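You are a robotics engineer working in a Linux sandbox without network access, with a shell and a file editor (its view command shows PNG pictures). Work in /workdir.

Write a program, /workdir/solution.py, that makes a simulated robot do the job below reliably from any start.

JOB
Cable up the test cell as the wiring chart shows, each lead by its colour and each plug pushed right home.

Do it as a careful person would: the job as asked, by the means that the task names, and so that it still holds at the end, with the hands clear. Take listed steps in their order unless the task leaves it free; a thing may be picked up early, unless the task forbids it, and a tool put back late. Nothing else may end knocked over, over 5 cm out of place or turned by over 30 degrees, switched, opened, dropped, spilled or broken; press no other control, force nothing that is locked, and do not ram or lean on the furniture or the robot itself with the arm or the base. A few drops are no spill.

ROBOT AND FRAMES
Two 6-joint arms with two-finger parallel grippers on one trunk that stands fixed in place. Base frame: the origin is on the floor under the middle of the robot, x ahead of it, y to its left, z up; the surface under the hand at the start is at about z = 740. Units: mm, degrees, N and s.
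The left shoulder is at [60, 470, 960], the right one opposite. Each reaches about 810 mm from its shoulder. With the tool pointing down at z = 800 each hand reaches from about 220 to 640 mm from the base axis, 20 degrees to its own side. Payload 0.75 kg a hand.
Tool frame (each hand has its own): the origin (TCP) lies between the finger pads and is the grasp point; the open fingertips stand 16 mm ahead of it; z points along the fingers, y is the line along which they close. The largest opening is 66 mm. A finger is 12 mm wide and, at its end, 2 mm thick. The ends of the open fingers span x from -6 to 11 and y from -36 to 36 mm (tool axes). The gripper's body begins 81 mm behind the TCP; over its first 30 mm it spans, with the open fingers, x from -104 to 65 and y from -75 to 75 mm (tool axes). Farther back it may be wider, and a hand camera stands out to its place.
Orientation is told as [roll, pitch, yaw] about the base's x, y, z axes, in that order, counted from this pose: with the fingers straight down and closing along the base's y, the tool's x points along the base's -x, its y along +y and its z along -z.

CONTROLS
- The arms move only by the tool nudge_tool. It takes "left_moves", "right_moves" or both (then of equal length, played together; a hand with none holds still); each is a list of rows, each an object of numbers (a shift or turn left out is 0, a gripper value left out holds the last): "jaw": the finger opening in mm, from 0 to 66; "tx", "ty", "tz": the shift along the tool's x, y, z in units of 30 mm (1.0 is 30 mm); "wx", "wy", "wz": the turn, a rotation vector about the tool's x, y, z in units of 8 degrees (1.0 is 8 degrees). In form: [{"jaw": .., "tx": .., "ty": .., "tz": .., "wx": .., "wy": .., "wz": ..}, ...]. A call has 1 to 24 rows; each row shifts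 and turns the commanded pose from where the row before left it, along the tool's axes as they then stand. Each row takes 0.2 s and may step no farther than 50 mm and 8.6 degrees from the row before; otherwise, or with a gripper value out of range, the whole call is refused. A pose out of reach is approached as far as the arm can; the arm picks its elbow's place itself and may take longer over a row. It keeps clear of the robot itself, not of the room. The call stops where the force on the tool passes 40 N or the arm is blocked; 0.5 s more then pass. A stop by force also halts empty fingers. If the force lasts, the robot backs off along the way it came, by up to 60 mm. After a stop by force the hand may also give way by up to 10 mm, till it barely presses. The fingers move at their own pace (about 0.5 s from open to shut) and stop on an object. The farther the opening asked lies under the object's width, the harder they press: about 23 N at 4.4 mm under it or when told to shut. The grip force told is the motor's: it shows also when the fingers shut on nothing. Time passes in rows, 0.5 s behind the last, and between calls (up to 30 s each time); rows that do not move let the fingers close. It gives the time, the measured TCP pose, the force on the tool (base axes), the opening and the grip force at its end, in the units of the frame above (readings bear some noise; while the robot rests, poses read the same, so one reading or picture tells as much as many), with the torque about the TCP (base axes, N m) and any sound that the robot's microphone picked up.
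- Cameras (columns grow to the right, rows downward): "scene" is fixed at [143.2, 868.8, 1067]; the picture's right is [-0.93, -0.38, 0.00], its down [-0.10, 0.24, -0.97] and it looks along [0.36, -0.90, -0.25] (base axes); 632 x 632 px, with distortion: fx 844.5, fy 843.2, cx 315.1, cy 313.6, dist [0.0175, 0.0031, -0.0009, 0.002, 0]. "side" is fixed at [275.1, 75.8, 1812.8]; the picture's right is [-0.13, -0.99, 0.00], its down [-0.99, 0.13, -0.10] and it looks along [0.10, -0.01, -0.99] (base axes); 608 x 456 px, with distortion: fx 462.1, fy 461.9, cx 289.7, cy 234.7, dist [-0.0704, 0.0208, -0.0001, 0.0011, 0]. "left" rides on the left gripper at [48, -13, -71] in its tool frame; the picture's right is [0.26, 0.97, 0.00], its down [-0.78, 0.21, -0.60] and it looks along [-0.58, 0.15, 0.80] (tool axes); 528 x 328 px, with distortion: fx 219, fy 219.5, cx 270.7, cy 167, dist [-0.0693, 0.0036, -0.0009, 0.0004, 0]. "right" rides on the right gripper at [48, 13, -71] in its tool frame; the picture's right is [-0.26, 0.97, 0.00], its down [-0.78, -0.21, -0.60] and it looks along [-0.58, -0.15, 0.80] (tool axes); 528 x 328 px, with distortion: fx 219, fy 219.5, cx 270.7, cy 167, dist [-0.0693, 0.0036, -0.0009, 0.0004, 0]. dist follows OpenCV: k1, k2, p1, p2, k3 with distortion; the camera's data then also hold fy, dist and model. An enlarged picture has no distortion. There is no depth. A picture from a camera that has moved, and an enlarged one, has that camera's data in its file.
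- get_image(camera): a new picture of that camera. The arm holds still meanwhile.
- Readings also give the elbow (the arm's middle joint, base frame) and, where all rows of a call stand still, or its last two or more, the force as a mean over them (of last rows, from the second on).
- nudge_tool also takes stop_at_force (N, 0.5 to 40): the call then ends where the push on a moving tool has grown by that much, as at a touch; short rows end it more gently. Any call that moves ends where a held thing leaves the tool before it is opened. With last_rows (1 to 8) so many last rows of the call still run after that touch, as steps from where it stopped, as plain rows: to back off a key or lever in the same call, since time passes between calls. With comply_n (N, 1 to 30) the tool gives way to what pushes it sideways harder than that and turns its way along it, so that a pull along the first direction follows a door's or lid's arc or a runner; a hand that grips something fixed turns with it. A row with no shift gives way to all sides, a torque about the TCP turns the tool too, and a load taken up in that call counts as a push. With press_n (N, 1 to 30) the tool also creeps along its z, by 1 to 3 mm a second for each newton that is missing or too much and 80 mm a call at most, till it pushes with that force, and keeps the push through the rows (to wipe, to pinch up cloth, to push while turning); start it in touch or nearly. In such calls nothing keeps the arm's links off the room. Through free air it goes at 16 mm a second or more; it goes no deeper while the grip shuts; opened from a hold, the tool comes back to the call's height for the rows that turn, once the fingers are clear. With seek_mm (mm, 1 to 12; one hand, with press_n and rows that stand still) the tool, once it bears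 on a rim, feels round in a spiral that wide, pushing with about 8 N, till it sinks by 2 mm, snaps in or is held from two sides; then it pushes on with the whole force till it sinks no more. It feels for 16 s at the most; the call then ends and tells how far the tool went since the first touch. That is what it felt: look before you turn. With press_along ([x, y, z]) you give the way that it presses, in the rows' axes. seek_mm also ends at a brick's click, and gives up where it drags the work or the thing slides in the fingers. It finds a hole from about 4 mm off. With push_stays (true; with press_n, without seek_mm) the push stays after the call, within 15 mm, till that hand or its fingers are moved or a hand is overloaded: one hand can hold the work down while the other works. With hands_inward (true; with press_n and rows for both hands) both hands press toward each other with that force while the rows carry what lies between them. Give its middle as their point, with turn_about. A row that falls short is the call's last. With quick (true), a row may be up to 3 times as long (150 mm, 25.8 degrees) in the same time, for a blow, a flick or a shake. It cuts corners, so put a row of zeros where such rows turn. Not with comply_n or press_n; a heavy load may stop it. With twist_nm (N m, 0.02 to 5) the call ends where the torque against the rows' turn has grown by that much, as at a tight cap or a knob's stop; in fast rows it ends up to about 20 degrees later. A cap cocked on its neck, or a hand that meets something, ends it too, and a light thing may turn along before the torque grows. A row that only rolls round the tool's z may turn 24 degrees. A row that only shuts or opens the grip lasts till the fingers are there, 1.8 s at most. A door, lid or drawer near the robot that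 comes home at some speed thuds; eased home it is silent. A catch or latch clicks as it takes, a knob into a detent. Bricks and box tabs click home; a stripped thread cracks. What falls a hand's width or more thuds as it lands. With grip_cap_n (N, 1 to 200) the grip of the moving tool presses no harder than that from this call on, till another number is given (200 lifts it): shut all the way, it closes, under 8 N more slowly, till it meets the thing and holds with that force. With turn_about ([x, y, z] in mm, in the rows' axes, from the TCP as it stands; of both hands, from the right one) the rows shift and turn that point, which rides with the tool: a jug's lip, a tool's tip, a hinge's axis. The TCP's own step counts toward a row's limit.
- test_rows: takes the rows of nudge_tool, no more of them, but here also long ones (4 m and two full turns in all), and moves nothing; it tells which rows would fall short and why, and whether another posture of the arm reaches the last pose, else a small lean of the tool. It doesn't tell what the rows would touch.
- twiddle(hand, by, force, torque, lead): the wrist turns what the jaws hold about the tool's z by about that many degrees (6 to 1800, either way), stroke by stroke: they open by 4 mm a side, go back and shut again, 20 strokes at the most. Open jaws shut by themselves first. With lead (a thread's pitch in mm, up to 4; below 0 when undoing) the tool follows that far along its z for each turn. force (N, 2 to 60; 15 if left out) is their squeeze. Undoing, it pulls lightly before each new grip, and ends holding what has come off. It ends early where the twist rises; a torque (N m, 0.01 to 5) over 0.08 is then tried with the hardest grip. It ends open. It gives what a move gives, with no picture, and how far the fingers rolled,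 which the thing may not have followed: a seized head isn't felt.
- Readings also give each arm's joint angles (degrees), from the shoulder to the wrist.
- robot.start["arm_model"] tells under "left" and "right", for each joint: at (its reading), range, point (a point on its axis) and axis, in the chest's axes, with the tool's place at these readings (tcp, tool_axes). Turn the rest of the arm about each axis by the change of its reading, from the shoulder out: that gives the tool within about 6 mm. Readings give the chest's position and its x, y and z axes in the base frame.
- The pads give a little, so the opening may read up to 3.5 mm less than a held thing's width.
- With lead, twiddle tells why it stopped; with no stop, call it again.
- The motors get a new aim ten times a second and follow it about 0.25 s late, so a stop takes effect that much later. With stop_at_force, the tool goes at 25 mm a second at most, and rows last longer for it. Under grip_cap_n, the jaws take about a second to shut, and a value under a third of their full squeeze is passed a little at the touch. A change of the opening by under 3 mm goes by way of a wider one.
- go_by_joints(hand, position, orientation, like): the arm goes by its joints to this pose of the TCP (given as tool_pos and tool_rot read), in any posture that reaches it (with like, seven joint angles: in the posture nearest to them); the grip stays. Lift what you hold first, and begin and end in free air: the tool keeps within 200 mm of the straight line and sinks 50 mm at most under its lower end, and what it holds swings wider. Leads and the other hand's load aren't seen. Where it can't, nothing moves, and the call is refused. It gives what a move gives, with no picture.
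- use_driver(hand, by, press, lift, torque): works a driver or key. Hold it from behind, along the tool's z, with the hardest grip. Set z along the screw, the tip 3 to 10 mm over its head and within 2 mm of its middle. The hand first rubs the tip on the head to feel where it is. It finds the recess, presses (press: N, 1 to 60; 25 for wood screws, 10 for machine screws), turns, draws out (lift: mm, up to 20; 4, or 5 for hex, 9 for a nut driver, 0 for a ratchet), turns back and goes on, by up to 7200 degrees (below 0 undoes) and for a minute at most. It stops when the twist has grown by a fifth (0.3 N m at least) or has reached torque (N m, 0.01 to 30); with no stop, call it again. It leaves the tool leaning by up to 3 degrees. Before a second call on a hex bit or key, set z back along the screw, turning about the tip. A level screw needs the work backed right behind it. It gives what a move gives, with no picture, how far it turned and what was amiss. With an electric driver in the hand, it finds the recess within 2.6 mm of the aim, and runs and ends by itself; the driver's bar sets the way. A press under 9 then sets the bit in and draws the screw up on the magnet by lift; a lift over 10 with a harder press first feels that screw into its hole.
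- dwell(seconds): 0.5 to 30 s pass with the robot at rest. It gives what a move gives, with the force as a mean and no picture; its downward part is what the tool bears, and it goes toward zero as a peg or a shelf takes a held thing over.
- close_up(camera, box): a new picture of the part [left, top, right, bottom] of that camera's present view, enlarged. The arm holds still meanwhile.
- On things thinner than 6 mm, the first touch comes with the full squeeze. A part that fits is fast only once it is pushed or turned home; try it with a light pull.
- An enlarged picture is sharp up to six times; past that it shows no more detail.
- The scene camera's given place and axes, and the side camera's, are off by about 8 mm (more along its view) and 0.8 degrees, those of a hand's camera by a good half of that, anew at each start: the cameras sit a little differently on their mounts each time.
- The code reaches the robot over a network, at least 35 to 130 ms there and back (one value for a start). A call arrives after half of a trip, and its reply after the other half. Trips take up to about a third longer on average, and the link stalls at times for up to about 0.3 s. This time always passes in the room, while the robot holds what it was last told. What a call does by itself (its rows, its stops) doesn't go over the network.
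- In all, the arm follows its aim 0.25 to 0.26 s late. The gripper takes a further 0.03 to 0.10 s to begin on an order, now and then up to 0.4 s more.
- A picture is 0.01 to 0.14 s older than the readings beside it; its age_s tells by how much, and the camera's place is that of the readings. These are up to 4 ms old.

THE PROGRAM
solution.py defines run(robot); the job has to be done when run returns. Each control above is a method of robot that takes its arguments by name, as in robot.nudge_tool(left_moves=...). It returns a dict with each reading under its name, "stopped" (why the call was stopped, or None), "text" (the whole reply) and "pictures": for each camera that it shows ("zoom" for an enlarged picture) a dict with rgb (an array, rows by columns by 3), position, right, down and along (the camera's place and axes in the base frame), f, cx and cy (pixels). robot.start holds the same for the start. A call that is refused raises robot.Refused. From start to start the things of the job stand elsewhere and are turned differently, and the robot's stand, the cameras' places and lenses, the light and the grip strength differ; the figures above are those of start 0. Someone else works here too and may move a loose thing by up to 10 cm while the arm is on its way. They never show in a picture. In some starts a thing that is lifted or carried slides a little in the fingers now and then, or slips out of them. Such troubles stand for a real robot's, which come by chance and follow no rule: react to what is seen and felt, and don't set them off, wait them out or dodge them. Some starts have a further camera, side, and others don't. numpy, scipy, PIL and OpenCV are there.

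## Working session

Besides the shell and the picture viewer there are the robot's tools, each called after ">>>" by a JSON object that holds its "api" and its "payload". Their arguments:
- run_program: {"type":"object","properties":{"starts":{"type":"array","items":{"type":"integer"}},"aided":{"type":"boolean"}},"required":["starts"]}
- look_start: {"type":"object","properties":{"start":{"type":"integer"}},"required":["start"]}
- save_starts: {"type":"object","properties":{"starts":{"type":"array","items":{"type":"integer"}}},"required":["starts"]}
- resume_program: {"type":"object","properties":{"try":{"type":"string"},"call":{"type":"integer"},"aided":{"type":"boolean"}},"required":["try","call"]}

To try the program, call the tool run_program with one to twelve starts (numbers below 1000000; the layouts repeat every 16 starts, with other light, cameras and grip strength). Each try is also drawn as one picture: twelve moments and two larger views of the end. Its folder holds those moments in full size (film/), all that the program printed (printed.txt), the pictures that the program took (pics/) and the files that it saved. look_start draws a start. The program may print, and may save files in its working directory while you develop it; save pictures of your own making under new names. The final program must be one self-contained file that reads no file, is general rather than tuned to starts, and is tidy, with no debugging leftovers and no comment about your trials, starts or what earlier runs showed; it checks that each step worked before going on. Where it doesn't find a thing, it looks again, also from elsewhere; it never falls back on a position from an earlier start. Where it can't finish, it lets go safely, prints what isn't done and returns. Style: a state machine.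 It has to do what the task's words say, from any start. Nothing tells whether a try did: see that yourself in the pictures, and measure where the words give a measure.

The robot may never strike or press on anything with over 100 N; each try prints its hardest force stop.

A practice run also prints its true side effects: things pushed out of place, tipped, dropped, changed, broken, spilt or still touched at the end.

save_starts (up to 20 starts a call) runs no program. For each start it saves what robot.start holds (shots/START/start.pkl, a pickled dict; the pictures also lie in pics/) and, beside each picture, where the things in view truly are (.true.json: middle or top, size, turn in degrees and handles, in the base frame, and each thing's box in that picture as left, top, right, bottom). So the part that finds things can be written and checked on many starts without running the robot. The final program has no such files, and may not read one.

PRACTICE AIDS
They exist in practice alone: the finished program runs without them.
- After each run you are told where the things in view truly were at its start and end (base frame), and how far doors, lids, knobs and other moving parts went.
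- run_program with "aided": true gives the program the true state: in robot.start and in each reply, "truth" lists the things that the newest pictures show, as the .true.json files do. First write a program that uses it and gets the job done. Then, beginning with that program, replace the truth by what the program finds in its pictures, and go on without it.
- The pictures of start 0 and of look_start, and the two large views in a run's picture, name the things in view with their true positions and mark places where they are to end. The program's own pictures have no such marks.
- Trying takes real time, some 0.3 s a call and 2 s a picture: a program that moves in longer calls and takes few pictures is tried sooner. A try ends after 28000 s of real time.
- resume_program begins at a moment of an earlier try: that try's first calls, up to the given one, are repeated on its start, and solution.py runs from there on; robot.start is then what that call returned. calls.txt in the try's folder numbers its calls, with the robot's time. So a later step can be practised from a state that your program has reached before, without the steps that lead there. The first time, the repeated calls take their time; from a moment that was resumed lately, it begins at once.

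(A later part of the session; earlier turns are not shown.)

```bash
cd /workdir; cat p_job.py
```

```text
# ---------------------------------------------------------------------------------------------
# The job, as a state machine: each state does one step, checks it and gives the next state
# ---------------------------------------------------------------------------------------------

FINGERTIPS = pose((3.5, 0, 16))  # the middle of the fingers' ends, in the tool's frame
GRIPPER_CORNERS = box_corners([-104, 65], [-30, 30], [-81])
OPENINGS = [(13, 4.5), (7, 7.0), (20, 6.0)]  # opening beyond the plug's width, fingertips' height over the table
AIMS = [(0, 0)] * 3 + [(1.2, 0), (0, 1.2), (-1.2, 0), (0, -1.2), (0, 0)]  # off the socket's middle, push by push
MAX_TRIES = 8  # for a socket
MAX_STRAIN = 12

# How the fingers take a plug: tilted toward its nose, swivelled about the upright, leaning aside; the tips' height.
Grip = namedtuple("Grip", "tilt swivel lean height")


def grasp_on(plug, T, grip):
    """The tool's pose for taking a plug that lies at T. It follows some of the plug's pitch and none of its roll."""
    middle = T @ pose((plug.GRIP, 0, 0))
    pitch = np.clip(-np.degrees(np.arcsin(middle[2, 0])), -7, 7)
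    tips = levelled(middle) @ pose(turn=(0, pitch, 0)) @ pose((0, 0, grip.height - plug.height / 2), (grip.lean, 0, 0))
    return tips @ tool_pose((0, 0, 0), grip.tilt, grip.swivel) @ inverse(FINGERTIPS)


class Job:
    def __init__(self, robot):
        self.robot = robot
        self.hands = {side: Hand(robot, side) for side in ("left", "right")}
        self.hand = self.hands["left"]
        self.home = set()  # the sockets whose plug is home
        self.inspected = set()
        self.tries = Counter()  # by socket
        self.loose = {lead: [] for lead in WIRING}  # the poses of the plugs on the table, in the row's frame
        self.unseen = set(WIRING)  # the leads whose plugs have to be looked for
        self.lead = self.plug = self.socket = self.grip = None
        self.front = None  # the pose of the socket's device, as last seen
        self.lying = None  # the pose of the plug to be taken
        self.held = None  # its pose in the tool's frame
        self.room = 0  # how much wider than the plug the fingers open
        self.pushes = 0

    def run(self):
        state, refusals = self.choose, 0
        while state:
            try:
                state = state()
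            except self.robot.Refused as refusal:
                print(f"The robot refused a call: {refusal}")
                refusals += 1
                state = self.report if refusals > 5 else self.put_down if self.holding() else self.choose

    # -- Places -------------------------------------------------------------------------------

    @property
    def row(self):
        """The frame of the row of devices: the controller's front."""
        return self.hand.fronts["controller"]

    def in_row(self, T):
        return (inverse(self.row) @ T)[:3, 3]

    def socket_in_row(self, lead, socket):
        fronts, (device, name) = self.hands[lead.side].fronts, socket
        return inverse(fronts["controller"]) @ fronts[device] @ pose((0, FRONTS[device].sockets[name][0], 0))

    def along_row(self, lead, socket):
        return self.socket_in_row(lead, socket)[1, 3]

    def path_from(self, lead, socket):
        return cable_path(*(self.along_row(lead, end) for end in sorted(lead.sockets, key=lambda end: end != socket)))

    def open_sockets(self, lead):
        return [socket for socket in lead.sockets if socket not in self.home]

    @property
    def helping(self):
        """Whether the hand is only moving a plug into the other hand's reach."""
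        return self.hand.side != self.lead.side

    @property
    def mouth(self):
        """The pose of the socket, which is also that of a plug that is home in it."""
        device, name = self.socket
        return self.front @ pose((0, FRONTS[device].sockets[name][0], 0))

    @property
    def tip(self):
        """The tip of the held plug, in the tool's frame."""
        return carry(self.held, (self.plug.nose_length, 0, 0))

    @property
    def depth(self):
        """How far that tip is inside the socket."""
        return carry(inverse(self.mouth) @ self.hand.tool, self.tip)[0]

    def before_socket(self, distance, aside=0, above=0):
        """The tool's pose that holds the plug's tip so far before the socket, in line with it."""
        y, z = np.add(AIMS[self.pushes], (aside, above))
        return self.mouth @ pose((-distance - self.plug.nose_length, y, z)) @ inverse(self.held)

    def free_spot(self, y):
        """A pose on the table near that y of the row, clear of the other plugs and cables."""
        taken = [self.plug.spine(T, 100) for plugs in self.loose.values() for T in plugs]
        taken += [self.path_from(lead, socket) for lead in WIRING for socket in lead.sockets if socket in self.home]
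        out = self.hands[self.lead.side].out
        spots = [pose((x, y + out * aside, TABLE + self.plug.height / 2 - SOCKET_LEVEL))
                 for x in (-75, -105) for aside in range(-20, 71, 10)]

        def merit(T):
            strain = self.hand.arm.strain(grasp_on(self.plug, self.row @ T, Grip(22, 0, 0, 5)))
            return clearance(self.plug.spine(T), taken) - abs(T[1, 3] - y) / 5 - 2 * strain

        return self.row @ max(spots, key=merit)

    def best_grip(self, height):
        """The grip that is easiest for the arm, both where the plug lies and where it goes; None if out of reach."""
        hand, plug, options = self.hand, self.plug, []
        destination = self.free_spot(0) if self.helping else self.mouth
        for tilt in (8, 15, 22, 29):
            there = max(hand.arm.strain(grasp_on(plug, destination @ pose((x, 0, 0)), Grip(tilt, 0, 0, height)))
                        for x in (-45, 3))
            for swivel in (0, -12, 12, -24, 24):
                for lean in (0, -8, 8):
                    grip = Grip(tilt, swivel, lean, height + abs(lean) / 6)
                    T = grasp_on(plug, self.lying, grip)
                    here = hand.arm.strain(T)
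                    x, _, z = carry(inverse(self.row) @ T, GRIPPER_CORNERS).T
                    if here < MAX_STRAIN and ((x < -15) | (z > TALLEST + 3)).all():
                        options.append((0.6 * here + there + (abs(tilt - 22) + abs(swivel) + 1.3 * abs(lean)) / 3, grip))
        return min(options)[1] if options else None

    # -- Moves --------------------------------------------------------------------------------

    def travel(self, target, jaw=None):
        """Go to a pose with the empty hand, at a height that clears the leads."""
        hand = self.hand
        if hand.tool[2, 3] < SOCKET_LEVEL + 35:
            hand.step(raised(hand.tool, SOCKET_LEVEL + 55 - hand.tool[2, 3]), 20)
        return hand.go(target, 10, 35, jaw)

    def park(self):
        hand = self.hand
        if hand.tool[2, 3] < SOCKET_LEVEL + 140:
            self.travel(shifted(hand.tool, (min(400 - hand.tool[0, 3], 0), 0, SOCKET_LEVEL + 160 - hand.tool[2, 3])))
        hand.swing(tool_pose((330, hand.out * 330, 1000), 0, 0))

    def take_up(self, lead, side, socket=None):
        """Turn to a lead with that hand; the other one makes room."""
        for self.hand in self.hands.values():
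            if self.hand.side != side and (self.hand.out * self.hand.tool[1, 3] < 300 or self.hand.tool[2, 3] < 950):
                self.park()
        self.hand, self.lead, self.plug, self.socket = self.hands[side], lead, PLUGS[lead.colour], socket
        self.held, self.pushes = None, 0
        if socket:
            fronts = self.hands[lead.side].fronts
            self.front = self.row @ inverse(fronts["controller"]) @ fronts[socket[0]]

    def trouble(self, what, state):
        print(f"{self.lead.colour} lead: {what}")
        return state

    def search_failed(self, what):
        self.tries.update(self.open_sockets(self.lead))
        return self.trouble(what, self.choose)

    # -- Looks --------------------------------------------------------------------------------

    def holding(self):
        return self.held is not None and self.plug.width - 4 < self.hand.gap < self.plug.width + 3

    def hiders(self, picture, T):
        """What may hide parts of the plug at T: the fingers, the other leads and the socket's device."""
        device = Solid(carry(self.mouth, box_corners([0, 40], [-25, 25], [-25, 25])))
        return self.hand.hiders + [OtherLeads(picture, self.plug.colour, T), device]

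    def seated(self):
        """The room that the lead's plugs take in their sockets: nothing seen there is a loose plug."""
        room = box_corners([-40, 5], [-12, 12], [-10, 12])
        return [Solid(carry(self.row @ self.socket_in_row(self.lead, socket), room))
                for socket in self.lead.sockets if socket in self.home]

    def see_front(self, device, guess, slack):
        """Look at a whole front that lies within slack mm of the guess; its pose, or None."""
        front = FRONTS[device]
        picture = self.hand.look(carry(guess, front.outline()), slack)
        guess, _ = front.search(picture, guess, (slack, slack, min(slack, 30)), (-5, 0, 5))
        if slack > 20:
            return self.see_front(device, guess, 10)
        seen, marks = front.refine(picture, guess, (10, 10, 10, 5, 5, 8), (5, 3, 2, 1, 0.7), self.hand.hiders)
        return seen if len(marks) > 0.4 * len(front.marks) else None

    def see_socket(self, slack):
        """Correct the pose of the socket's front by what shows of it between the fingers."""
        hand, (device, name) = self.hand, self.socket
        width = 32 if slack > 3 else 14
        picture = hand.look(carry(self.mouth, box_corners([0], [-width, width], [-width, 30])), slack)
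        slacks = [s for s in (10, 7, 4, 2, 1, 0.7) if s <= slack]
        hiders = hand.hiders + self.plug.at(hand.tool @ self.held if self.holding() else self.mouth)
        seen, marks = FRONTS[device].refine(picture, self.front, (1, 1, 1, 0.4, 0.4, 0.4), slacks, hiders,
                                            FRONTS[device].sockets[name][0])
        if len(marks) >= 3:
            self.front = seen
        return len(marks) >= 3

    def see_held(self):
        """Measure how the plug sits in the fingers, where it may have slid or turned. False if it sits badly."""
        hand, plug = self.hand, self.plug
        T, pivot = hand.tool @ self.held, pose((plug.GRIP, 0, 0))
        picture = hand.look(carry(T, plug.corners()), 9)
        guesses = [T @ pivot @ pose((slide, 0, lift), (0, turn, 0)) @ inverse(pivot) for slide, lift, turn in (
            (0, 0, 0), (5, 0, 0), (-5, 0, 0), (0, 0, 14), (0, 0, -14), (0, -4, 0), (0, 4, 0), (10, 0, 0), (-10, 0, 0))]
        seen, share = plug.best_fit(picture, guesses, (4, 0.5, 4, 8 if plug.round else 3, 8, 1.5), self.hiders(picture, T))
        if share < 0.72:
            return False
        self.held = inverse(hand.tool) @ seen
        if plug.round:
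            self.held = rolled(self.held, np.degrees(np.arctan2(self.held[1, 2], self.held[1, 1])))
        x, _, z = (inverse(self.held) @ FINGERTIPS)[:3, 3]
        return -28 < x < -8 and z < 4 and 0 < np.degrees(np.arcsin(self.held[2, 0])) < 42

    def see_lying(self, reach):
        """Measure the plug on the table, which lies within reach mm of where it was last seen."""
        plug, last = self.plug, self.lying
        picture = self.hand.look(carry(last, plug.corners()), reach)

        def doubt(sighting):
            change = twist_of(inverse(levelled(last)) @ sighting[0])
            return np.linalg.norm(change[:2]) / 200 + abs(change[5]) / 600 - sighting[1]

        def guesses():
            if reach < 20:
                yield last
            sightings = plug.sightings(picture, levelled(last), (-45 - reach, 10 + reach), (-20 - reach, 20 + reach),
                                       self.seated())
            yield from (T @ pose((x, 0, 0)) for T, _ in sorted(sightings, key=doubt)[:2] for x in (0, -4, 4))

        seen, share = plug.best_fit(picture, guesses(), (6, 6, 4, 10 if plug.round else 4, 3, 8), self.hiders(picture, last),
                                    lambda T: rolled(levelled(T), roll_of(T) * plug.round))
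        if share > 0.74:
            self.lying = seen
        return share > 0.74

    # -- States -------------------------------------------------------------------------------

    def choose(self):
        """Take up next the plug whose cable will then lie clearest of the plugs that are still loose."""
        leads = [lead for lead in WIRING if any(self.tries[socket] < MAX_TRIES for socket in self.open_sockets(lead))]
        if not leads:
            return self.inspect
        for lead in sorted(leads, key=lambda lead: lead.side != self.hand.side):
            if lead in self.unseen:
                self.take_up(lead, lead.side)
                return self.find if all(device in self.hand.fronts for device, _ in lead.sockets) else self.survey

        options = []
        for lead in leads:
            # The inner plug goes to the controller, the outer one to the device.
            plugs = sorted(self.loose[lead], key=lambda T: self.hands[lead.side].out * T[1, 3])
            sockets = self.open_sockets(lead)
            if len(plugs) == 1:
                sockets.sort(key=lambda socket: abs(self.along_row(lead, socket) - plugs[0][1, 3]))
            for T, socket in zip(plugs, sockets):
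                others = [self.plug.spine(other) for plugs in self.loose.values() for other in plugs if other is not T]
                merit = clearance(self.path_from(lead, socket), others) - 8 * self.tries[socket]
                if self.tries[socket] < MAX_TRIES:
                    options.append((merit + 4 * (lead.side == self.hand.side), lead, socket, T))
        if not options:
            self.unseen.update(leads)
            self.tries.update(socket for lead in leads for socket in self.open_sockets(lead))
            return self.choose
        _, lead, socket, T = max(options, key=lambda option: option[0])
        self.take_up(lead, lead.side, socket)
        self.tries[socket] += 1
        self.loose[lead] = [other for other in self.loose[lead] if other is not T]
        self.unseen.add(lead)
        self.lying = self.row @ T
        return self.approach

    def survey(self):
        """Find the fingertips and the fronts of this hand's devices, and from them the arm's own error."""
        hand = self.hand
        for y in (200, 260, 140):
            hand.swing(tool_pose((330, hand.out * y, 910), 0, 0))
            hand.set_jaw(66)
            if hand.find_fingertips():
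                break
        else:
            return self.search_failed("the camera does not show the fingertips")
        sightings, rough = [], {}

        def record(device, guess, slack):
            seen = self.see_front(device, guess, slack)
            if seen is not None:
                sightings.append((device, hand.joints, inverse(hand.tool) @ seen))
                rough.update(hand.calibrate(sightings))
            return seen is not None

        for x, y in ((310, 40), (270, -30), (350, 120)):
            self.travel(tool_pose((x, hand.out * y, 890), 52, 0))
            ahead = pose((x + 225, 0, SOCKET_LEVEL))
            picture = hand.look(carry(ahead, box_corners([-60, 60], [-190, 190], [-40, 40])))
            guess, score = FRONTS["controller"].search(picture, ahead, (90, 130, 35), (-20, -10, 0, 10, 20))
            if score > 0.3 and record("controller", guess, 8):
                break
        else:
            return self.search_failed("the controller is not to be seen")

        devices = [device for lead in WIRING if lead.side == hand.side for device, _ in lead.sockets[1:]]
        for y, back in ((260, 170), (190, 210), (340, 190)):
            missing = [device for device in devices if device not in rough]
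            if missing:
                self.travel(rough["controller"] @ tool_pose((-back, hand.out * y, 135), 35, 0))
                picture = hand.look(carry(rough["controller"], box_corners([0], hand.out * np.array([120, 470]), [-45, 45])))
                for device in missing:
                    picture.pose = hand.tool @ hand.mount
                    beside = rough["controller"] @ pose((0, hand.out * 310, 0))
                    guess, score = FRONTS[device].search(picture, beside, (30, 160, 30), (-6, 0, 6))
                    if score > 0.4:
                        record(device, guess, 8)

        # The last looks are taken from close by, in the posture for plugging in.
        far = len(sightings)
        for device in sorted(rough, key=lambda name: -hand.out * rough[name][1, 3]):
            middle, tilt = (hand.out * 55, 26) if device == "controller" else (0, 17)
            for back, up in ((135, 65), (90, 36)):
                self.travel(rough[device] @ tool_pose((-back, middle, up), tilt + (back - 90) / 8, 0))
                if not record(device, rough[device], 16):
                    record(device, rough[device], 60)
        near = {device: rough[device] for device, _, _ in sightings[far:]}
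        if not all(device in near for device, _ in self.lead.sockets):
            return self.search_failed("one of its devices is not to be seen")
        hand.fronts.update(near)
        return self.find

    def find(self):
        """Look over the table for the lead's loose plugs."""
        hand, lead = self.hand, self.lead
        wanted, found = len(self.open_sockets(lead)), []
        x, y = -110, np.mean([self.along_row(lead, socket) for socket in lead.sockets])
        if self.loose[lead]:
            x, y = np.mean([T[:2, 3] for T in self.loose[lead]], 0)
        for back, aside in ((0, 0), (0, 1), (0, -1), (1, 0), (1, 1), (1, -1), (0, 2), (0, -2), (1, 2), (1, -2)):
            middle = np.array([np.clip(x, -150, -110) - 110 * back, y + hand.out * 130 * aside])
            middle[1] = hand.out * max(hand.out * middle[1], -40)
            view = self.row @ tool_pose((middle[0] - 70 + 30 * back, middle[1], 170), 20 - 7 * back, 0)
            if hand.out * middle[1] > 520 or hand.arm.strain(view) > MAX_STRAIN:
                continue
            self.travel(view, jaw=66)
            picture = hand.look(carry(self.row, box_corners(middle[0] + np.array([-100, 100]),
                                                            middle[1] + np.array([-170, 170]), [-35])))
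            found += self.plug.sightings(picture, self.row, (middle[0] - 140, -8), (middle[1] - 260, middle[1] + 260),
                                         self.seated())
            found.sort(key=lambda sighting: -sighting[1])
            found = [(T, score) for n, (T, score) in enumerate(found)
                     if all(np.linalg.norm(T[:2, 3] - other[:2, 3]) > 30 for other, _ in found[:n])]
            if sum(score > 1.0 for _, score in found) >= wanted:
                break
        self.loose[lead] = [inverse(self.row) @ T for T, _ in found[:wanted]]
        self.unseen.discard(lead)
        return self.choose if found else self.search_failed("no loose plug is to be seen")

    def approach(self):
        """Hover over the plug, measure it and choose the grip. A plug out of reach is left to the other hand."""
        hand, plug, variant = self.hand, self.plug, self.tries[self.socket] - 1
        self.grip = self.best_grip(OPENINGS[0][1])
        for _ in range(2):
            across = hand.out * self.in_row(self.lying)[1] < -20
            if not self.helping and across and (self.grip is None or variant > 2):
                return self.hand_over
            if self.grip is None:
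                break
            expected = self.lying
            self.travel(grasp_on(plug, self.lying, self.grip) @ pose((0, 0, -78)), jaw=50)
            if not self.see_lying(32):
                return self.trouble("the plug is not where it was seen", self.choose)
            # Beside another cable the fingers open less and stay higher.
            flanks = box_corners(plug.GRIP + np.arange(-8, 9, 4), np.outer((-1, 1), plug.width / 2 + np.arange(2, 14, 2)).flat,
                                 [4 - plug.height / 2])
            crowded = OtherLeads(hand.picture, plug.colour, self.lying).meets(None, carry(self.lying, flanks)).mean() > 0.08
            self.room, height = OPENINGS[(variant + crowded) % len(OPENINGS)]
            self.grip = self.best_grip(height)
            change = twist_of(inverse(levelled(expected)) @ levelled(self.lying))
            if self.grip and np.linalg.norm(change[:2]) < 20 and abs(change[5]) < 12:
                break
        return self.grasp if self.grip else self.trouble("the plug lies out of reach", self.choose)

    def hand_over(self):
        """Call in the other hand for a plug that lies on its side."""
        T = inverse(self.row) @ self.lying
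        other = next(hand for hand in self.hands.values() if hand is not self.hand)
        if not other.fronts:
            return self.trouble("the plug lies out of reach", self.choose)
        self.take_up(self.lead, other.side, self.socket)
        self.lying = self.row @ T
        return self.approach

    def grasp(self):
        """Come down on the plug, looking again on the way, and shut the fingers on it."""
        hand, plug, grip = self.hand, self.plug, self.grip

        def over_plug(height):
            return raised(grasp_on(plug, self.lying, grip), height)

        hand.go(over_plug(24), 4.0, 12, plug.width + self.room + abs(grip.swivel) / 4, 2)
        if not self.see_lying(14):
            return self.trouble("the plug is not where it was seen", self.choose)
        hand.go(over_plug(12), 2.5, 4, steps=2)
        hand.advance(over_plug(0), FINGERTIPS[:3, 3], np.array([0, 0, -1.0]))
        for correction in range(4):
            if not self.see_lying(10):
                return self.trouble("the plug is not between the fingers", self.choose)
            miss = np.abs(twist_of(inverse(hand.tool) @ over_plug(0))[:3] / (2.5, 3.0, 1.8)).max()
            if miss < 1 or correction == 3:
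                break
            hand.step(over_plug(0), 2)
        if miss > 2.2:
            return self.trouble("the fingers do not get down beside the plug", self.choose)
        # Shutting the fingers centres the plug and squares it to them.
        square = inverse(grasp_on(plug, np.eye(4), grip._replace(swivel=0, lean=0))) @ pose((plug.GRIP, 0, 0))
        middle = rolled(self.lying, -roll_of(self.lying)) @ pose((plug.GRIP, 0, 0))
        offset = twist_of(inverse(hand.tool @ square) @ middle) * (1, 0, 1, 0, 1, 0)
        self.held = square @ pose(offset[:3], offset[3:]) @ pose((-plug.GRIP, 0, 0))
        hand.set_jaw(0)
        if not self.holding():
            return self.trouble(f"the fingers shut to {hand.gap:.0f} mm, not on the plug alone", self.let_go)
        return self.push if np.linalg.norm((inverse(self.mouth) @ self.lying)[:3, 3]) < 14 else self.carry

    def carry(self):
        """Lift the plug and bring it before its socket, over the plugs that are in."""
        hand = self.hand
        end = self.before_socket(62)
        far = abs((inverse(end) @ hand.tool)[1, 3]) > 45
        level = SOCKET_LEVEL + (40 if far else 20)
        lifted = raised(hand.tool, level - hand.tool[2, 3])
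        ahead = self.in_row(lifted)[0] + (95 if far else 70)
        arrived = hand.step(shifted(lifted, -max(ahead, 0) * self.row[:3, 0]), 14)
        if arrived and self.holding() and not self.helping:
            arrived = hand.step(raised(end, level - end[2, 3]), 16)
        if not self.holding():
            return self.trouble("the plug slipped out", self.let_go)
        if not arrived:
            return self.trouble("the lead is held back", self.put_down)
        return self.put_down if self.helping else self.sight

    def sight(self):
        """From a hand's breadth before the socket, where it shows between the fingers, measure it and the plug."""
        hand = self.hand
        for aside, above, slack in ((9, 0, 7), (17, 5, 7), (2, -5, 10), (12, -8, 10)):
            hand.go(self.before_socket(45, -hand.out * aside, above), 5.0, 8)
            if not self.holding():
                return self.trouble("the plug slipped out", self.let_go)
            if not self.see_held():
                return self.trouble("the plug sits askew in the fingers", self.put_down)
            if self.see_socket(slack):
                return self.align
        return self.trouble("the socket is not to be seen", self.put_down)

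    def align(self):
        """Bring the plug's tip up to the socket in ever shorter steps, so that no joint has to turn back."""
        hand, way = self.hand, self.mouth[:3, 0]
        hand.step(self.before_socket(26), 4)
        self.see_socket(3)
        for distance in (14, 8, 3.5):
            hand.advance(self.before_socket(distance), self.tip, way)
            if not self.holding():
                return self.trouble("the plug slipped out", self.let_go)
            if distance == 14:
                if not self.see_held():
                    return self.trouble("the plug sits askew in the fingers", self.put_down)
                self.see_socket(2)
        return self.push

    def push(self):
        """Slide the plug in, and where it meets resistance push ever harder, straight along the socket, till it snaps."""
        hand, way, full = self.hand, self.mouth[:3, 0], self.plug.nose_length
        line, snaps, force = self.before_socket(0), hand.snaps, 0.0
        for _ in range(24):
            depth = self.depth
            if not hand.bear(shifted(line, (depth + 2) * way), self.tip, force * way, hand.ways) or hand.snaps > snaps:
                break
            if self.depth < depth + 1.2:
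                force += 3
            # A tip that has not got in is on the rim, and more force would not help.
            if force > (7 if self.depth < 1.2 else 13 if self.depth < 3.5 else 30) or self.depth > full + 4:
                break
        hand.bear(hand.tool, self.tip, np.zeros(3), np.zeros(6))
        if hand.snaps > snaps or (self.depth > full - 2 and self.holding() and self.see_held() and self.depth > full - 2):
            return self.release
        return self.withdraw

    def withdraw(self):
        """Draw the plug back for another try."""
        hand = self.hand
        if self.holding():
            hand.step(shifted(hand.tool, -(self.depth + 15) * self.mouth[:3, 0]), 4)
        if not self.holding():
            return self.trouble("the plug slipped out", self.let_go)
        if self.pushes + 1 == len(AIMS):
            return self.trouble("the plug does not go in", self.put_down)
        self.pushes += 1
        return self.sight

    def release(self):
        """Let go of the plug in its socket and draw the fingers off upward."""
        hand = self.hand
        hand.set_jaw(self.plug.width + 18)
        self.held = None
        hand.step(shifted(hand.tool, -10 * self.mouth[:3, 0] + (0, 0, 45)), 10)
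        self.home.add(self.socket)
        self.inspected.discard(self.socket)
        return self.choose

    def put_down(self):
        """Lay the plug on a free spot of the table."""
        hand = self.hand
        spot = self.free_spot(0 if self.helping else self.in_row(hand.tool)[1]) @ inverse(self.held)
        for height, pace in ((45, 12), (3, 6)):
            if self.holding():
                hand.step(raised(spot, height), pace)
        return self.let_go

    def let_go(self):
        self.loose[self.lead].append(inverse(self.row) @ self.hand.tool @ self.held)
        self.hand.set_jaw(self.plug.width + 16)
        self.held = None
        return self.choose

    def inspect(self):
        """Turn to a plug that has not been looked at since it went in."""
        due = [(lead, socket) for lead in WIRING for socket in lead.sockets if socket in self.home - self.inspected]
        if not due:
            return self.finish
        lead, socket = min(due, key=lambda pair: (pair[0].side != self.hand.side, self.along_row(*pair)))
        self.take_up(lead, lead.side, socket)
        self.inspected.add(socket)
        return self.check

    def check(self):
        """See that the plug's shoulder lies against its socket. If not, it is pushed again, or looked for."""
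        hand, plug, (device, name) = self.hand, self.plug, self.socket
        self.room, self.grip = OPENINGS[0][0], Grip(22, 0, 0, OPENINGS[0][1])
        for aside in (0, 15, -15):
            self.travel(grasp_on(plug, self.mouth, self.grip) @ pose((0, aside, -45)), jaw=60)
            if not self.see_socket(7):
                continue
            picture = hand.look(carry(self.mouth, plug.corners()), 12)
            self.lying, share = plug.best_fit(picture, [self.mouth @ pose((x, 0, 0)) for x in (0, -4, -8)],
                                              (4, 0.5, 0.5, 10 if plug.round else 2, 2, 1.5), self.hiders(picture, self.mouth))
            if share > 0.74 and (inverse(self.mouth) @ self.lying)[0, 3] > -3:
                return self.inspect
            if share > 0.74 or FRONTS[device].shows_empty(picture, self.front, name):
                self.home.discard(self.socket)
                self.unseen.add(self.lead)
                self.tries[self.socket] += 1
                again = share > 0.74 and self.tries[self.socket] <= MAX_TRIES
                return self.trouble("the plug is not right home", self.grasp if again else self.choose)
        return self.trouble(f"the plug went into the {device}, but cannot be made out there", self.inspect)

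    def finish(self):
        for self.hand in self.hands.values():
            self.park()
        return self.report

    def report(self):
        for lead in WIRING:
            for device, name in self.open_sockets(lead):
                print(f"Not done: the {lead.colour} lead is not home in socket {name} of the {device}.")
        return None


def run(robot):
    Job(robot).run()
```

```bash
cd /workdir; cat p_geom.py p_face.py p_cell.py
```

```text
from collections import Counter, namedtuple
from itertools import product

import cv2
import numpy as np
from scipy.optimize import least_squares, nnls
from scipy.spatial import ConvexHull
from scipy.spatial.transform import Rotation

# ---------------------------------------------------------------------------------------------
# Poses (4 x 4 matrices, mm) and pictures
# ---------------------------------------------------------------------------------------------


def pose(shift=(0, 0, 0), turn=(0, 0, 0)):
    """A pose from a shift and a rotation vector in degrees."""
    T = np.eye(4)
    T[:3, :3] = cv2.Rodrigues(np.radians(np.array(turn, float)))[0]
    T[:3, 3] = shift
    return T


def inverse(T):
    return np.linalg.inv(T)


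def turn_of(T):
    """The rotation vector of a pose, in degrees."""
    return Rotation.from_matrix(T[:3, :3]).as_rotvec(degrees=True)


def twist_of(T):
    return np.r_[T[:3, 3], turn_of(T)]


def heading_of(T):
    return np.degrees(np.arctan2(T[1, 0], T[0, 0]))


def roll_of(T):
    return np.degrees(np.arctan2(T[2, 1], T[2, 2]))


def levelled(T):
    return pose(T[:3, 3], (0, 0, heading_of(T)))


def rolled(T, angle):
    return T @ pose(turn=(angle, 0, 0))


def raised(T, height):
    return pose((0, 0, height)) @ T


def carry(T, points):
    return np.asarray(points, float) @ T[:3, :3].T + T[:3, 3]


def box_corners(xs, ys, zs):
    return np.array(list(product(xs, ys, zs)), float)


class Picture:
    """A picture with its camera's lens and pose."""

    def __init__(self, data):
        self.rgb = np.ascontiguousarray(data["rgb"])
        self.grey = cv2.cvtColor(self.rgb, cv2.COLOR_RGB2GRAY).astype(np.float32)
        self.size = np.array(self.grey.shape[::-1])
        self.f = data["f"]
        self.K = np.array([[self.f, 0, data["cx"]], [0, data.get("fy", self.f), data["cy"]], [0, 0, 1]])
        self.dist = np.array(data.get("dist", np.zeros(5)), float)
        u, _, v = np.linalg.svd(np.array([data["right"], data["down"], data["along"]], float).T)
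        self.pose = pose(data["position"])
        self.pose[:3, :3] = u @ v

    @property
    def eye(self):
        return self.pose[:3, 3]

    def project(self, points):
        local = carry(inverse(self.pose), np.reshape(points, (-1, 3)))
        flat = local[:, :2] / np.maximum(local[:, 2:], 1.0)
        r2 = np.minimum((flat ** 2).sum(1, keepdims=True), 3.0)
        flat = flat * (1 + self.dist[0] * r2 + self.dist[1] * r2 ** 2)
        return flat * np.diag(self.K)[:2] + self.K[:2, 2]

    def shows(self, points, hiders=()):
        """Which points lie in the picture and behind none of the hiders."""
        pixels = self.project(points)
        shown = ((pixels > 3) & (pixels < self.size - 4)).all(1)
        for hider in hiders:
            shown &= ~hider.meets(self.eye, points, margin=0.6)
        return shown

    def rays(self, pixels):
        flat = cv2.undistortPoints(np.reshape(pixels, (-1, 1, 2)).astype(float), self.K, self.dist)[:, 0]
        return np.c_[flat, np.ones(len(flat))] @ self.pose[:3, :3].T

    def sample(self, image, pixels):
        pixels = pixels.astype(np.float32)
        return cv2.remap(image, pixels[..., 0], pixels[..., 1], cv2.INTER_LINEAR, borderMode=cv2.BORDER_REPLICATE)


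def fit_pose(errors, start, prior, spread, rounds=6):
    """The pose that makes errors(pose) small (in units of their noise; outliers lose weight).

    It is held to the prior by spread: six standard deviations, in mm and degrees along the prior's axes.
    Gives the pose and the covariance of these six numbers.
    """
    x = twist_of(inverse(prior) @ start)
    hold = np.diag(1 / np.square(np.array(spread, float)))

    def at(x):
        return prior @ pose(x[:3], x[3:])

    for _ in range(rounds):
        e = errors(at(x))
        J = np.stack([(errors(at(x + 0.01 * d)) - e) / 0.01 for d in np.eye(6)], 1)
        scale = max(2.0, 2.5 * np.median(np.abs(e)))
        weighted = J.T / (1 + (e / scale) ** 2)
        covariance = np.linalg.inv(weighted @ J + hold)
        x = x - covariance @ (weighted @ e + hold @ x)
    return at(x), covariance


def peak_offset(left, middle, right):
    """Where a parabola through three samples peaks, counted from the middle one."""
    return 0.5 * (left - right) / np.minimum(left - 2 * middle + right, -1e-9)


# ---------------------------------------------------------------------------------------------
# Device fronts: drawn from their lettering and found by matching that drawing
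# ---------------------------------------------------------------------------------------------

# Advance, left edge and right edge of each capital, in hundredths of the letter height.
PLAIN = {"A": (97, 0, 97), "B": (97, 12, 89), "C": (105, 7, 99), "E": (97, 12, 91), "G": (113, 7, 102),
         "H": (105, 12, 93), "I": (40, 13, 27), "K": (97, 12, 95), "L": (81, 12, 76), "M": (121, 12, 109),
         "N": (105, 12, 93), "O": (113, 7, 106), "P": (97, 12, 89), "R": (105, 12, 98), "S": (97, 7, 90),
         "T": (89, 3, 85), "W": (137, 1, 137), " ": (40, 0, 0)}
BOLD = {"A": (105, 4, 101), "B": (105, 10, 98), "E": (97, 10, 91), "L": (89, 10, 84), "N": (105, 10, 95),
        "O": (113, 6, 107), "P": (97, 10, 92), "S": (97, 4, 91), "T": (89, 2, 87), "U": (105, 9, 96),
        "1": (81, 9, 55), "2": (81, 5, 75)}
KERNING = {"TA": -11, "AT": -11, "TO": -3, "P ": -3, "L ": -5}
SOCKET_SIZE = {"round": (9.95, 9.95), "usb": (13.9, 6.28), "lan": (13.3, 8.63), "spare": (13.6, 9.71)}
SOCKET_RIM = 0.8
DRAWN = 12  # pixels per mm of a drawing


def letter_mask(letter, width, height, stroke):
    """A capital of that size in pixels, 0 to 1."""
    thin = np.zeros((400, 400), np.uint8)
    cv2.putText(thin, letter, (40, 300), cv2.FONT_HERSHEY_SIMPLEX, 10, 255, 1)
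    rows, cols = np.nonzero(thin)
    line = np.ones((round(height), round(width)), np.uint8)
    edge = (stroke - 1) / 2
    cols = edge + (cols - cols.min()) / max(np.ptp(cols), 1) * (line.shape[1] - stroke)
    rows = edge + (rows - rows.min()) / np.ptp(rows) * (line.shape[0] - stroke)
    line[rows.round().astype(int), cols.round().astype(int)] = 0
    return np.clip(stroke / 2 + 0.5 - cv2.distanceTransform(line, cv2.DIST_L2, 5), 0, 1)


class Front:
    """The front of a device. Its frame: x into the device, y left, z up, origin in the middle at socket height.

    shades: grey of the housing and of the print. words: (text, font, middle y, base line z, height).
    sockets: name -> (y, kind).
    """

    def __init__(self, width, shades, words, sockets):
        self.width, self.sockets = width, sockets
        self.half = np.array([width / 2, 36.0])
        self.drawing = np.full(np.round(2 * DRAWN * self.half[::-1]).astype(int), shades[0], np.float32)
        self.marks = []  # (y, z, half width, half height) of the pieces that are matched one by one
        for word in words:
            self._write(*word, shades[1])
        for y, kind in sockets.values():
            self._draw_socket(y, kind)
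        self.marks = np.array(self.marks)

    def _paint(self, mask, y, z, shade):
        middle = (self.half - (y, z)) * DRAWN - np.array(mask.shape[::-1]) / 2
        cover = cv2.warpAffine(mask.astype(np.float32), np.c_[np.eye(2), middle], self.drawing.shape[::-1])
        self.drawing += cover * (shade - self.drawing)

    def _write(self, text, font, y, z, height, shade):
        steps = [font[c][0] + KERNING.get(text[i:i + 2], 0) for i, c in enumerate(text)]
        starts = np.cumsum([0] + steps[:-1]) - sum(steps) / 2
        stroke = (0.2 if font is BOLD else 0.125) * height
        for letter, start in zip(text, starts):
            left, right = (start + np.array(font[letter][1:])) * height / 100
            if right > left:
                place = (y - (left + right) / 2, z + height / 2)
                self._paint(letter_mask(letter, *(DRAWN * np.array([right - left, height, stroke]))), *place, shade)
                self.marks.append((*place, max(right - left, 0.6 * height) / 2 + 0.8, height / 2 + 1.0))

    def _draw_socket(self, y, kind):
        width, height = SOCKET_SIZE[kind]
        u, v = np.abs(np.mgrid[-150:151, -150:151][::-1]) / DRAWN
        outside = np.hypot(u, v) - width / 2 if kind == "round" else np.maximum(u - width / 2, v - height / 2)
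        self._paint(np.clip(0.5 - (outside - SOCKET_RIM / 2) * DRAWN, 0, 1), y, 0, 140)
        self._paint(np.clip(0.5 - (outside + SOCKET_RIM / 2) * DRAWN, 0, 1), y, 0, 25)
        for side in (-1, 1):
            for level in (-1, 1):
                self.marks.append((y + side * width / 3, level * height / 3, width / 6 + 1.5, height / 6 + 1.5))

    def outline(self):
        return box_corners([0], [-self.half[0], self.half[0]], [-self.half[1], self.half[1]])

    def _scaled(self, scale, blur):
        """The drawing at that many pixels per mm, with its middle pixel on the origin."""
        soft = cv2.GaussianBlur(self.drawing, (0, 0), blur * DRAWN)
        reach = np.floor(self.half * scale).astype(int)
        back = np.c_[np.eye(2) * DRAWN / scale, (self.half - reach / scale) * DRAWN - 0.5]
        return cv2.warpAffine(soft, back, 2 * reach + 1, flags=cv2.WARP_INVERSE_MAP | cv2.INTER_LINEAR,
                              borderMode=cv2.BORDER_REPLICATE), reach

    @staticmethod
    def _head_on(picture, grey, T, scale, reach):
        """An enlarged picture, redrawn as a head-on view of the plane of a front at T."""
        local = inverse(picture.pose) @ T
        grid = np.array([[-1 / scale, 0, reach[0] / scale], [0, -1 / scale, reach[1] / scale], [0, 0, 1]])
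        return cv2.warpPerspective(grey, picture.K @ local[:3, 1:] @ grid, 2 * np.asarray(reach) + 1,
                                   flags=cv2.WARP_INVERSE_MAP | cv2.INTER_LINEAR, borderMode=cv2.BORDER_REPLICATE)

    def search(self, picture, guess, slack, headings=(0,)):
        """The best match of the whole front within slack (mm along x, y, z) of the guess, and its score."""
        def detail(image):
            image = np.log(image + 15)
            return cv2.GaussianBlur(image, (0, 0), 0.8) - cv2.GaussianBlur(image, (0, 0), 4)

        drawing, reach = self._scaled(1, 0.5)
        drawing = detail(drawing)[4:-4, 4:-4]
        margin = np.array(slack[1:], int)
        distance = np.linalg.norm(guess[:3, 3] - picture.eye)
        grey = cv2.GaussianBlur(picture.grey, (0, 0), max(0.3, 0.4 * picture.f / distance))
        steps = int(np.ceil(slack[0] / (0.035 * distance)))
        best = (-1, guess)
        for depth in np.linspace(-slack[0], slack[0], 2 * steps + 1):
            for heading in headings:
                for roll in (-6, -3, 0, 3, 6):
                    T = guess @ pose((depth, 0, 0), (0, 0, heading)) @ pose(turn=(roll, 0, 0))
                    view = detail(self._head_on(picture, grey, T, 1, reach - 4 + margin))
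                    _, score, _, at = cv2.minMaxLoc(cv2.matchTemplate(view, drawing, cv2.TM_CCOEFF_NORMED))
                    if score > best[0]:
                        best = (score, T @ pose((0, *(margin - at))))
        return best[1], best[0]

    def match(self, picture, T, slack, hiders):
        """The marks that show within slack mm of where T puts them: their numbers and their pixels."""
        sharpness = picture.f / np.linalg.norm(T[:3, 3] - picture.eye)
        scale = min(1.3 * sharpness, 6.0, 25 / slack)
        blur = max(0.7 / scale, 0.06 * slack)
        drawing, reach = self._scaled(scale, np.hypot(blur, 0.6 / sharpness))
        room = int(np.ceil(slack * scale)) + 1
        grey = cv2.GaussianBlur(picture.grey, (0, 0), blur * sharpness)
        view = self._head_on(picture, grey, T, scale, reach + room)
        shown = np.ones(len(self.marks), bool)
        for corner in ((-1, -1), (-1, 1), (1, -1), (1, 1)):
            points = carry(T, np.c_[np.zeros(len(shown)), self.marks[:, :2] + 0.7 * self.marks[:, 2:] * corner])
            shown &= picture.shows(points, hiders)
        numbers, places = [], []
        for n in np.nonzero(shown)[0]:
            mark = self.marks[n]
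            low = np.maximum(np.round(reach - (mark[:2] + mark[2:]) * scale), 0).astype(int)
            high = np.minimum(np.round(reach - (mark[:2] - mark[2:]) * scale), 2 * reach).astype(int) + 1
            piece = drawing[low[1]:high[1], low[0]:high[0]]
            around = view[low[1]:high[1] + 2 * room, low[0]:high[0] + 2 * room]
            scores = cv2.matchTemplate(around, piece, cv2.TM_CCOEFF_NORMED)
            _, score, _, (col, row) = cv2.minMaxLoc(scores)
            if score < 0.72 or not (0 < col < 2 * room and 0 < row < 2 * room):
                continue
            if around[row:row + piece.shape[0], col:col + piece.shape[1]].std() < 0.15 * piece.std():
                continue
            shift = (col + peak_offset(*scores[row, col - 1:col + 2]), row + peak_offset(*scores[row - 1:row + 2, col]))
            numbers.append(n)
            places.append((0, *(mark[:2] - (np.array(shift) - room) / scale)))
        return np.array(numbers, int), picture.project(carry(T, np.reshape(places, (-1, 3))))

    def shows_empty(self, picture, T, name):
        """Whether the picture shows the whole rim of a socket."""
        y, z = self.marks[self.match(picture, T, 1.5, ())[0], :2].T
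        return (np.hypot(y - self.sockets[name][0], z) < 8).sum() == 4

    def refine(self, picture, guess, spread, slacks=(4, 2, 1, 0.7), hiders=(), about=0.0):
        """The pose that fits the marks in the picture, and the marks that agree with it.

        The guess is held with that spread about the point of the front at y = about.
        """
        T = guess
        pivot = pose((0, about, 0))
        noise = np.hypot(0.08 * picture.f / np.linalg.norm((guess @ pivot)[:3, 3] - picture.eye), 0.15)
        for slack in slacks:
            numbers, pixels = self.match(picture, T, slack, hiders)
            if len(numbers) < 3:
                return guess, numbers[:0]
            points = np.c_[np.zeros(len(numbers)), self.marks[numbers, :2] - (about, 0)]

            def errors(P):
                return (picture.project(carry(P, points)) - pixels).ravel() / noise

            T = fit_pose(errors, T @ pivot, guess @ pivot, spread)[0] @ inverse(pivot)
        return T, numbers[np.hypot(*errors(T @ pivot).reshape(-1, 2).T) < 3.5]

# ---------------------------------------------------------------------------------------------
# The test cell
# ---------------------------------------------------------------------------------------------

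TABLE = 740.0
SOCKET_LEVEL = TABLE + 40
TALLEST = 86  # the highest device, over the sockets

FRONTS = {
    "stop station": Front(74, (130, 25), [("STOP", BOLD, 0.13, 17.49, 11.19), ("STOP STATION", PLAIN, -0.11, -29.65, 6.12)],
                          {"STOP": (0, "round")}),
    "enabling switch": Front(76.6, (170, 25), [("ENABLE", BOLD, 0.29, 19.31, 7.75),
                                               ("ENABLING SWITCH", PLAIN, -0.07, -28.95, 5.02)], {"ENABLE": (0, "round")}),
    "controller": Front(235.7, (40, 200), [("ENABLE", BOLD, 85.3, 19.22, 7.79), ("STOP", BOLD, 30.11, 17.43, 11.34),
                                           ("LAN", BOLD, -29.72, 17.18, 11.67), ("USB", BOLD, -84.79, 17.39, 11.32),
                                           ("CELL CONTROLLER", PLAIN, 0.25, -31.33, 9.37)],
                        {"ENABLE": (85, "round"), "STOP": (30, "round"), "LAN": (-30, "lan"), "USB": (-85, "usb")}),
    "cell camera": Front(69.4, (90, 200), [("USB", BOLD, 0.35, 17.54, 11.4), ("CELL CAMERA", PLAIN, 0.32, -29.53, 5.85)],
                         {"USB": (0, "usb")}),
    "network switch": Front(126.8, (55, 200), [("1", BOLD, 32.45, 17.5, 12.12), ("2", BOLD, -31.4, 17.37, 12.11),
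                                               ("NETWORK SWITCH", PLAIN, 0.49, -30.8, 8.25)],
                            {"1": (32, "spare"), "2": (-32, "lan")}),
}

PLUGS = {
    "red": Plug("red", 12.7, 14.9, (10.8, 8.2), collar=8),
    "green": Plug("green", 12.7, 14.9, (10.8, 8.2), collar=8),
    "white": Plug("white", 17, 12.3, (11, 11.75, 4.8)),
    "yellow": Plug("yellow", 15, 12, (12, 11.3, 6.4)),
}

# The wiring chart, with the hand on whose side each lead runs.
Lead = namedtuple("Lead", "colour side sockets")
WIRING = [
    Lead("green", "left", (("controller", "ENABLE"), ("enabling switch", "ENABLE"))),
    Lead("red", "left", (("controller", "STOP"), ("stop station", "STOP"))),
    Lead("white", "right", (("controller", "USB"), ("cell camera", "USB"))),
    Lead("yellow", "right", (("controller", "LAN"), ("network switch", "2"))),
]


def cable_path(here, there):
    """How a cable lies between two sockets at these places along the row: points (x, y) of its half next to the first."""
    span = abs(there - here)
    reach, bulge = 370 - span / 3, 0.42 * (380 - span) * np.sign(there - here)
    t = np.linspace(0, 0.5, 30)[:, None]
    return (np.c_[(1 - t) ** 3, 3 * t * (1 - t) ** 2, 3 * t ** 2 * (1 - t), t ** 3]
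            @ np.array([(0, here), (-reach, here - bulge), (-reach, there + bulge), (0, there)]))


def clearance(points, others):
    """How far some points (x, y) keep from each of the other sets of points; more than 40 mm is as good as 40."""
    return min([40.0] + [np.linalg.norm(points[:, None, :2] - other[:, :2], axis=2).min() for other in others])
```

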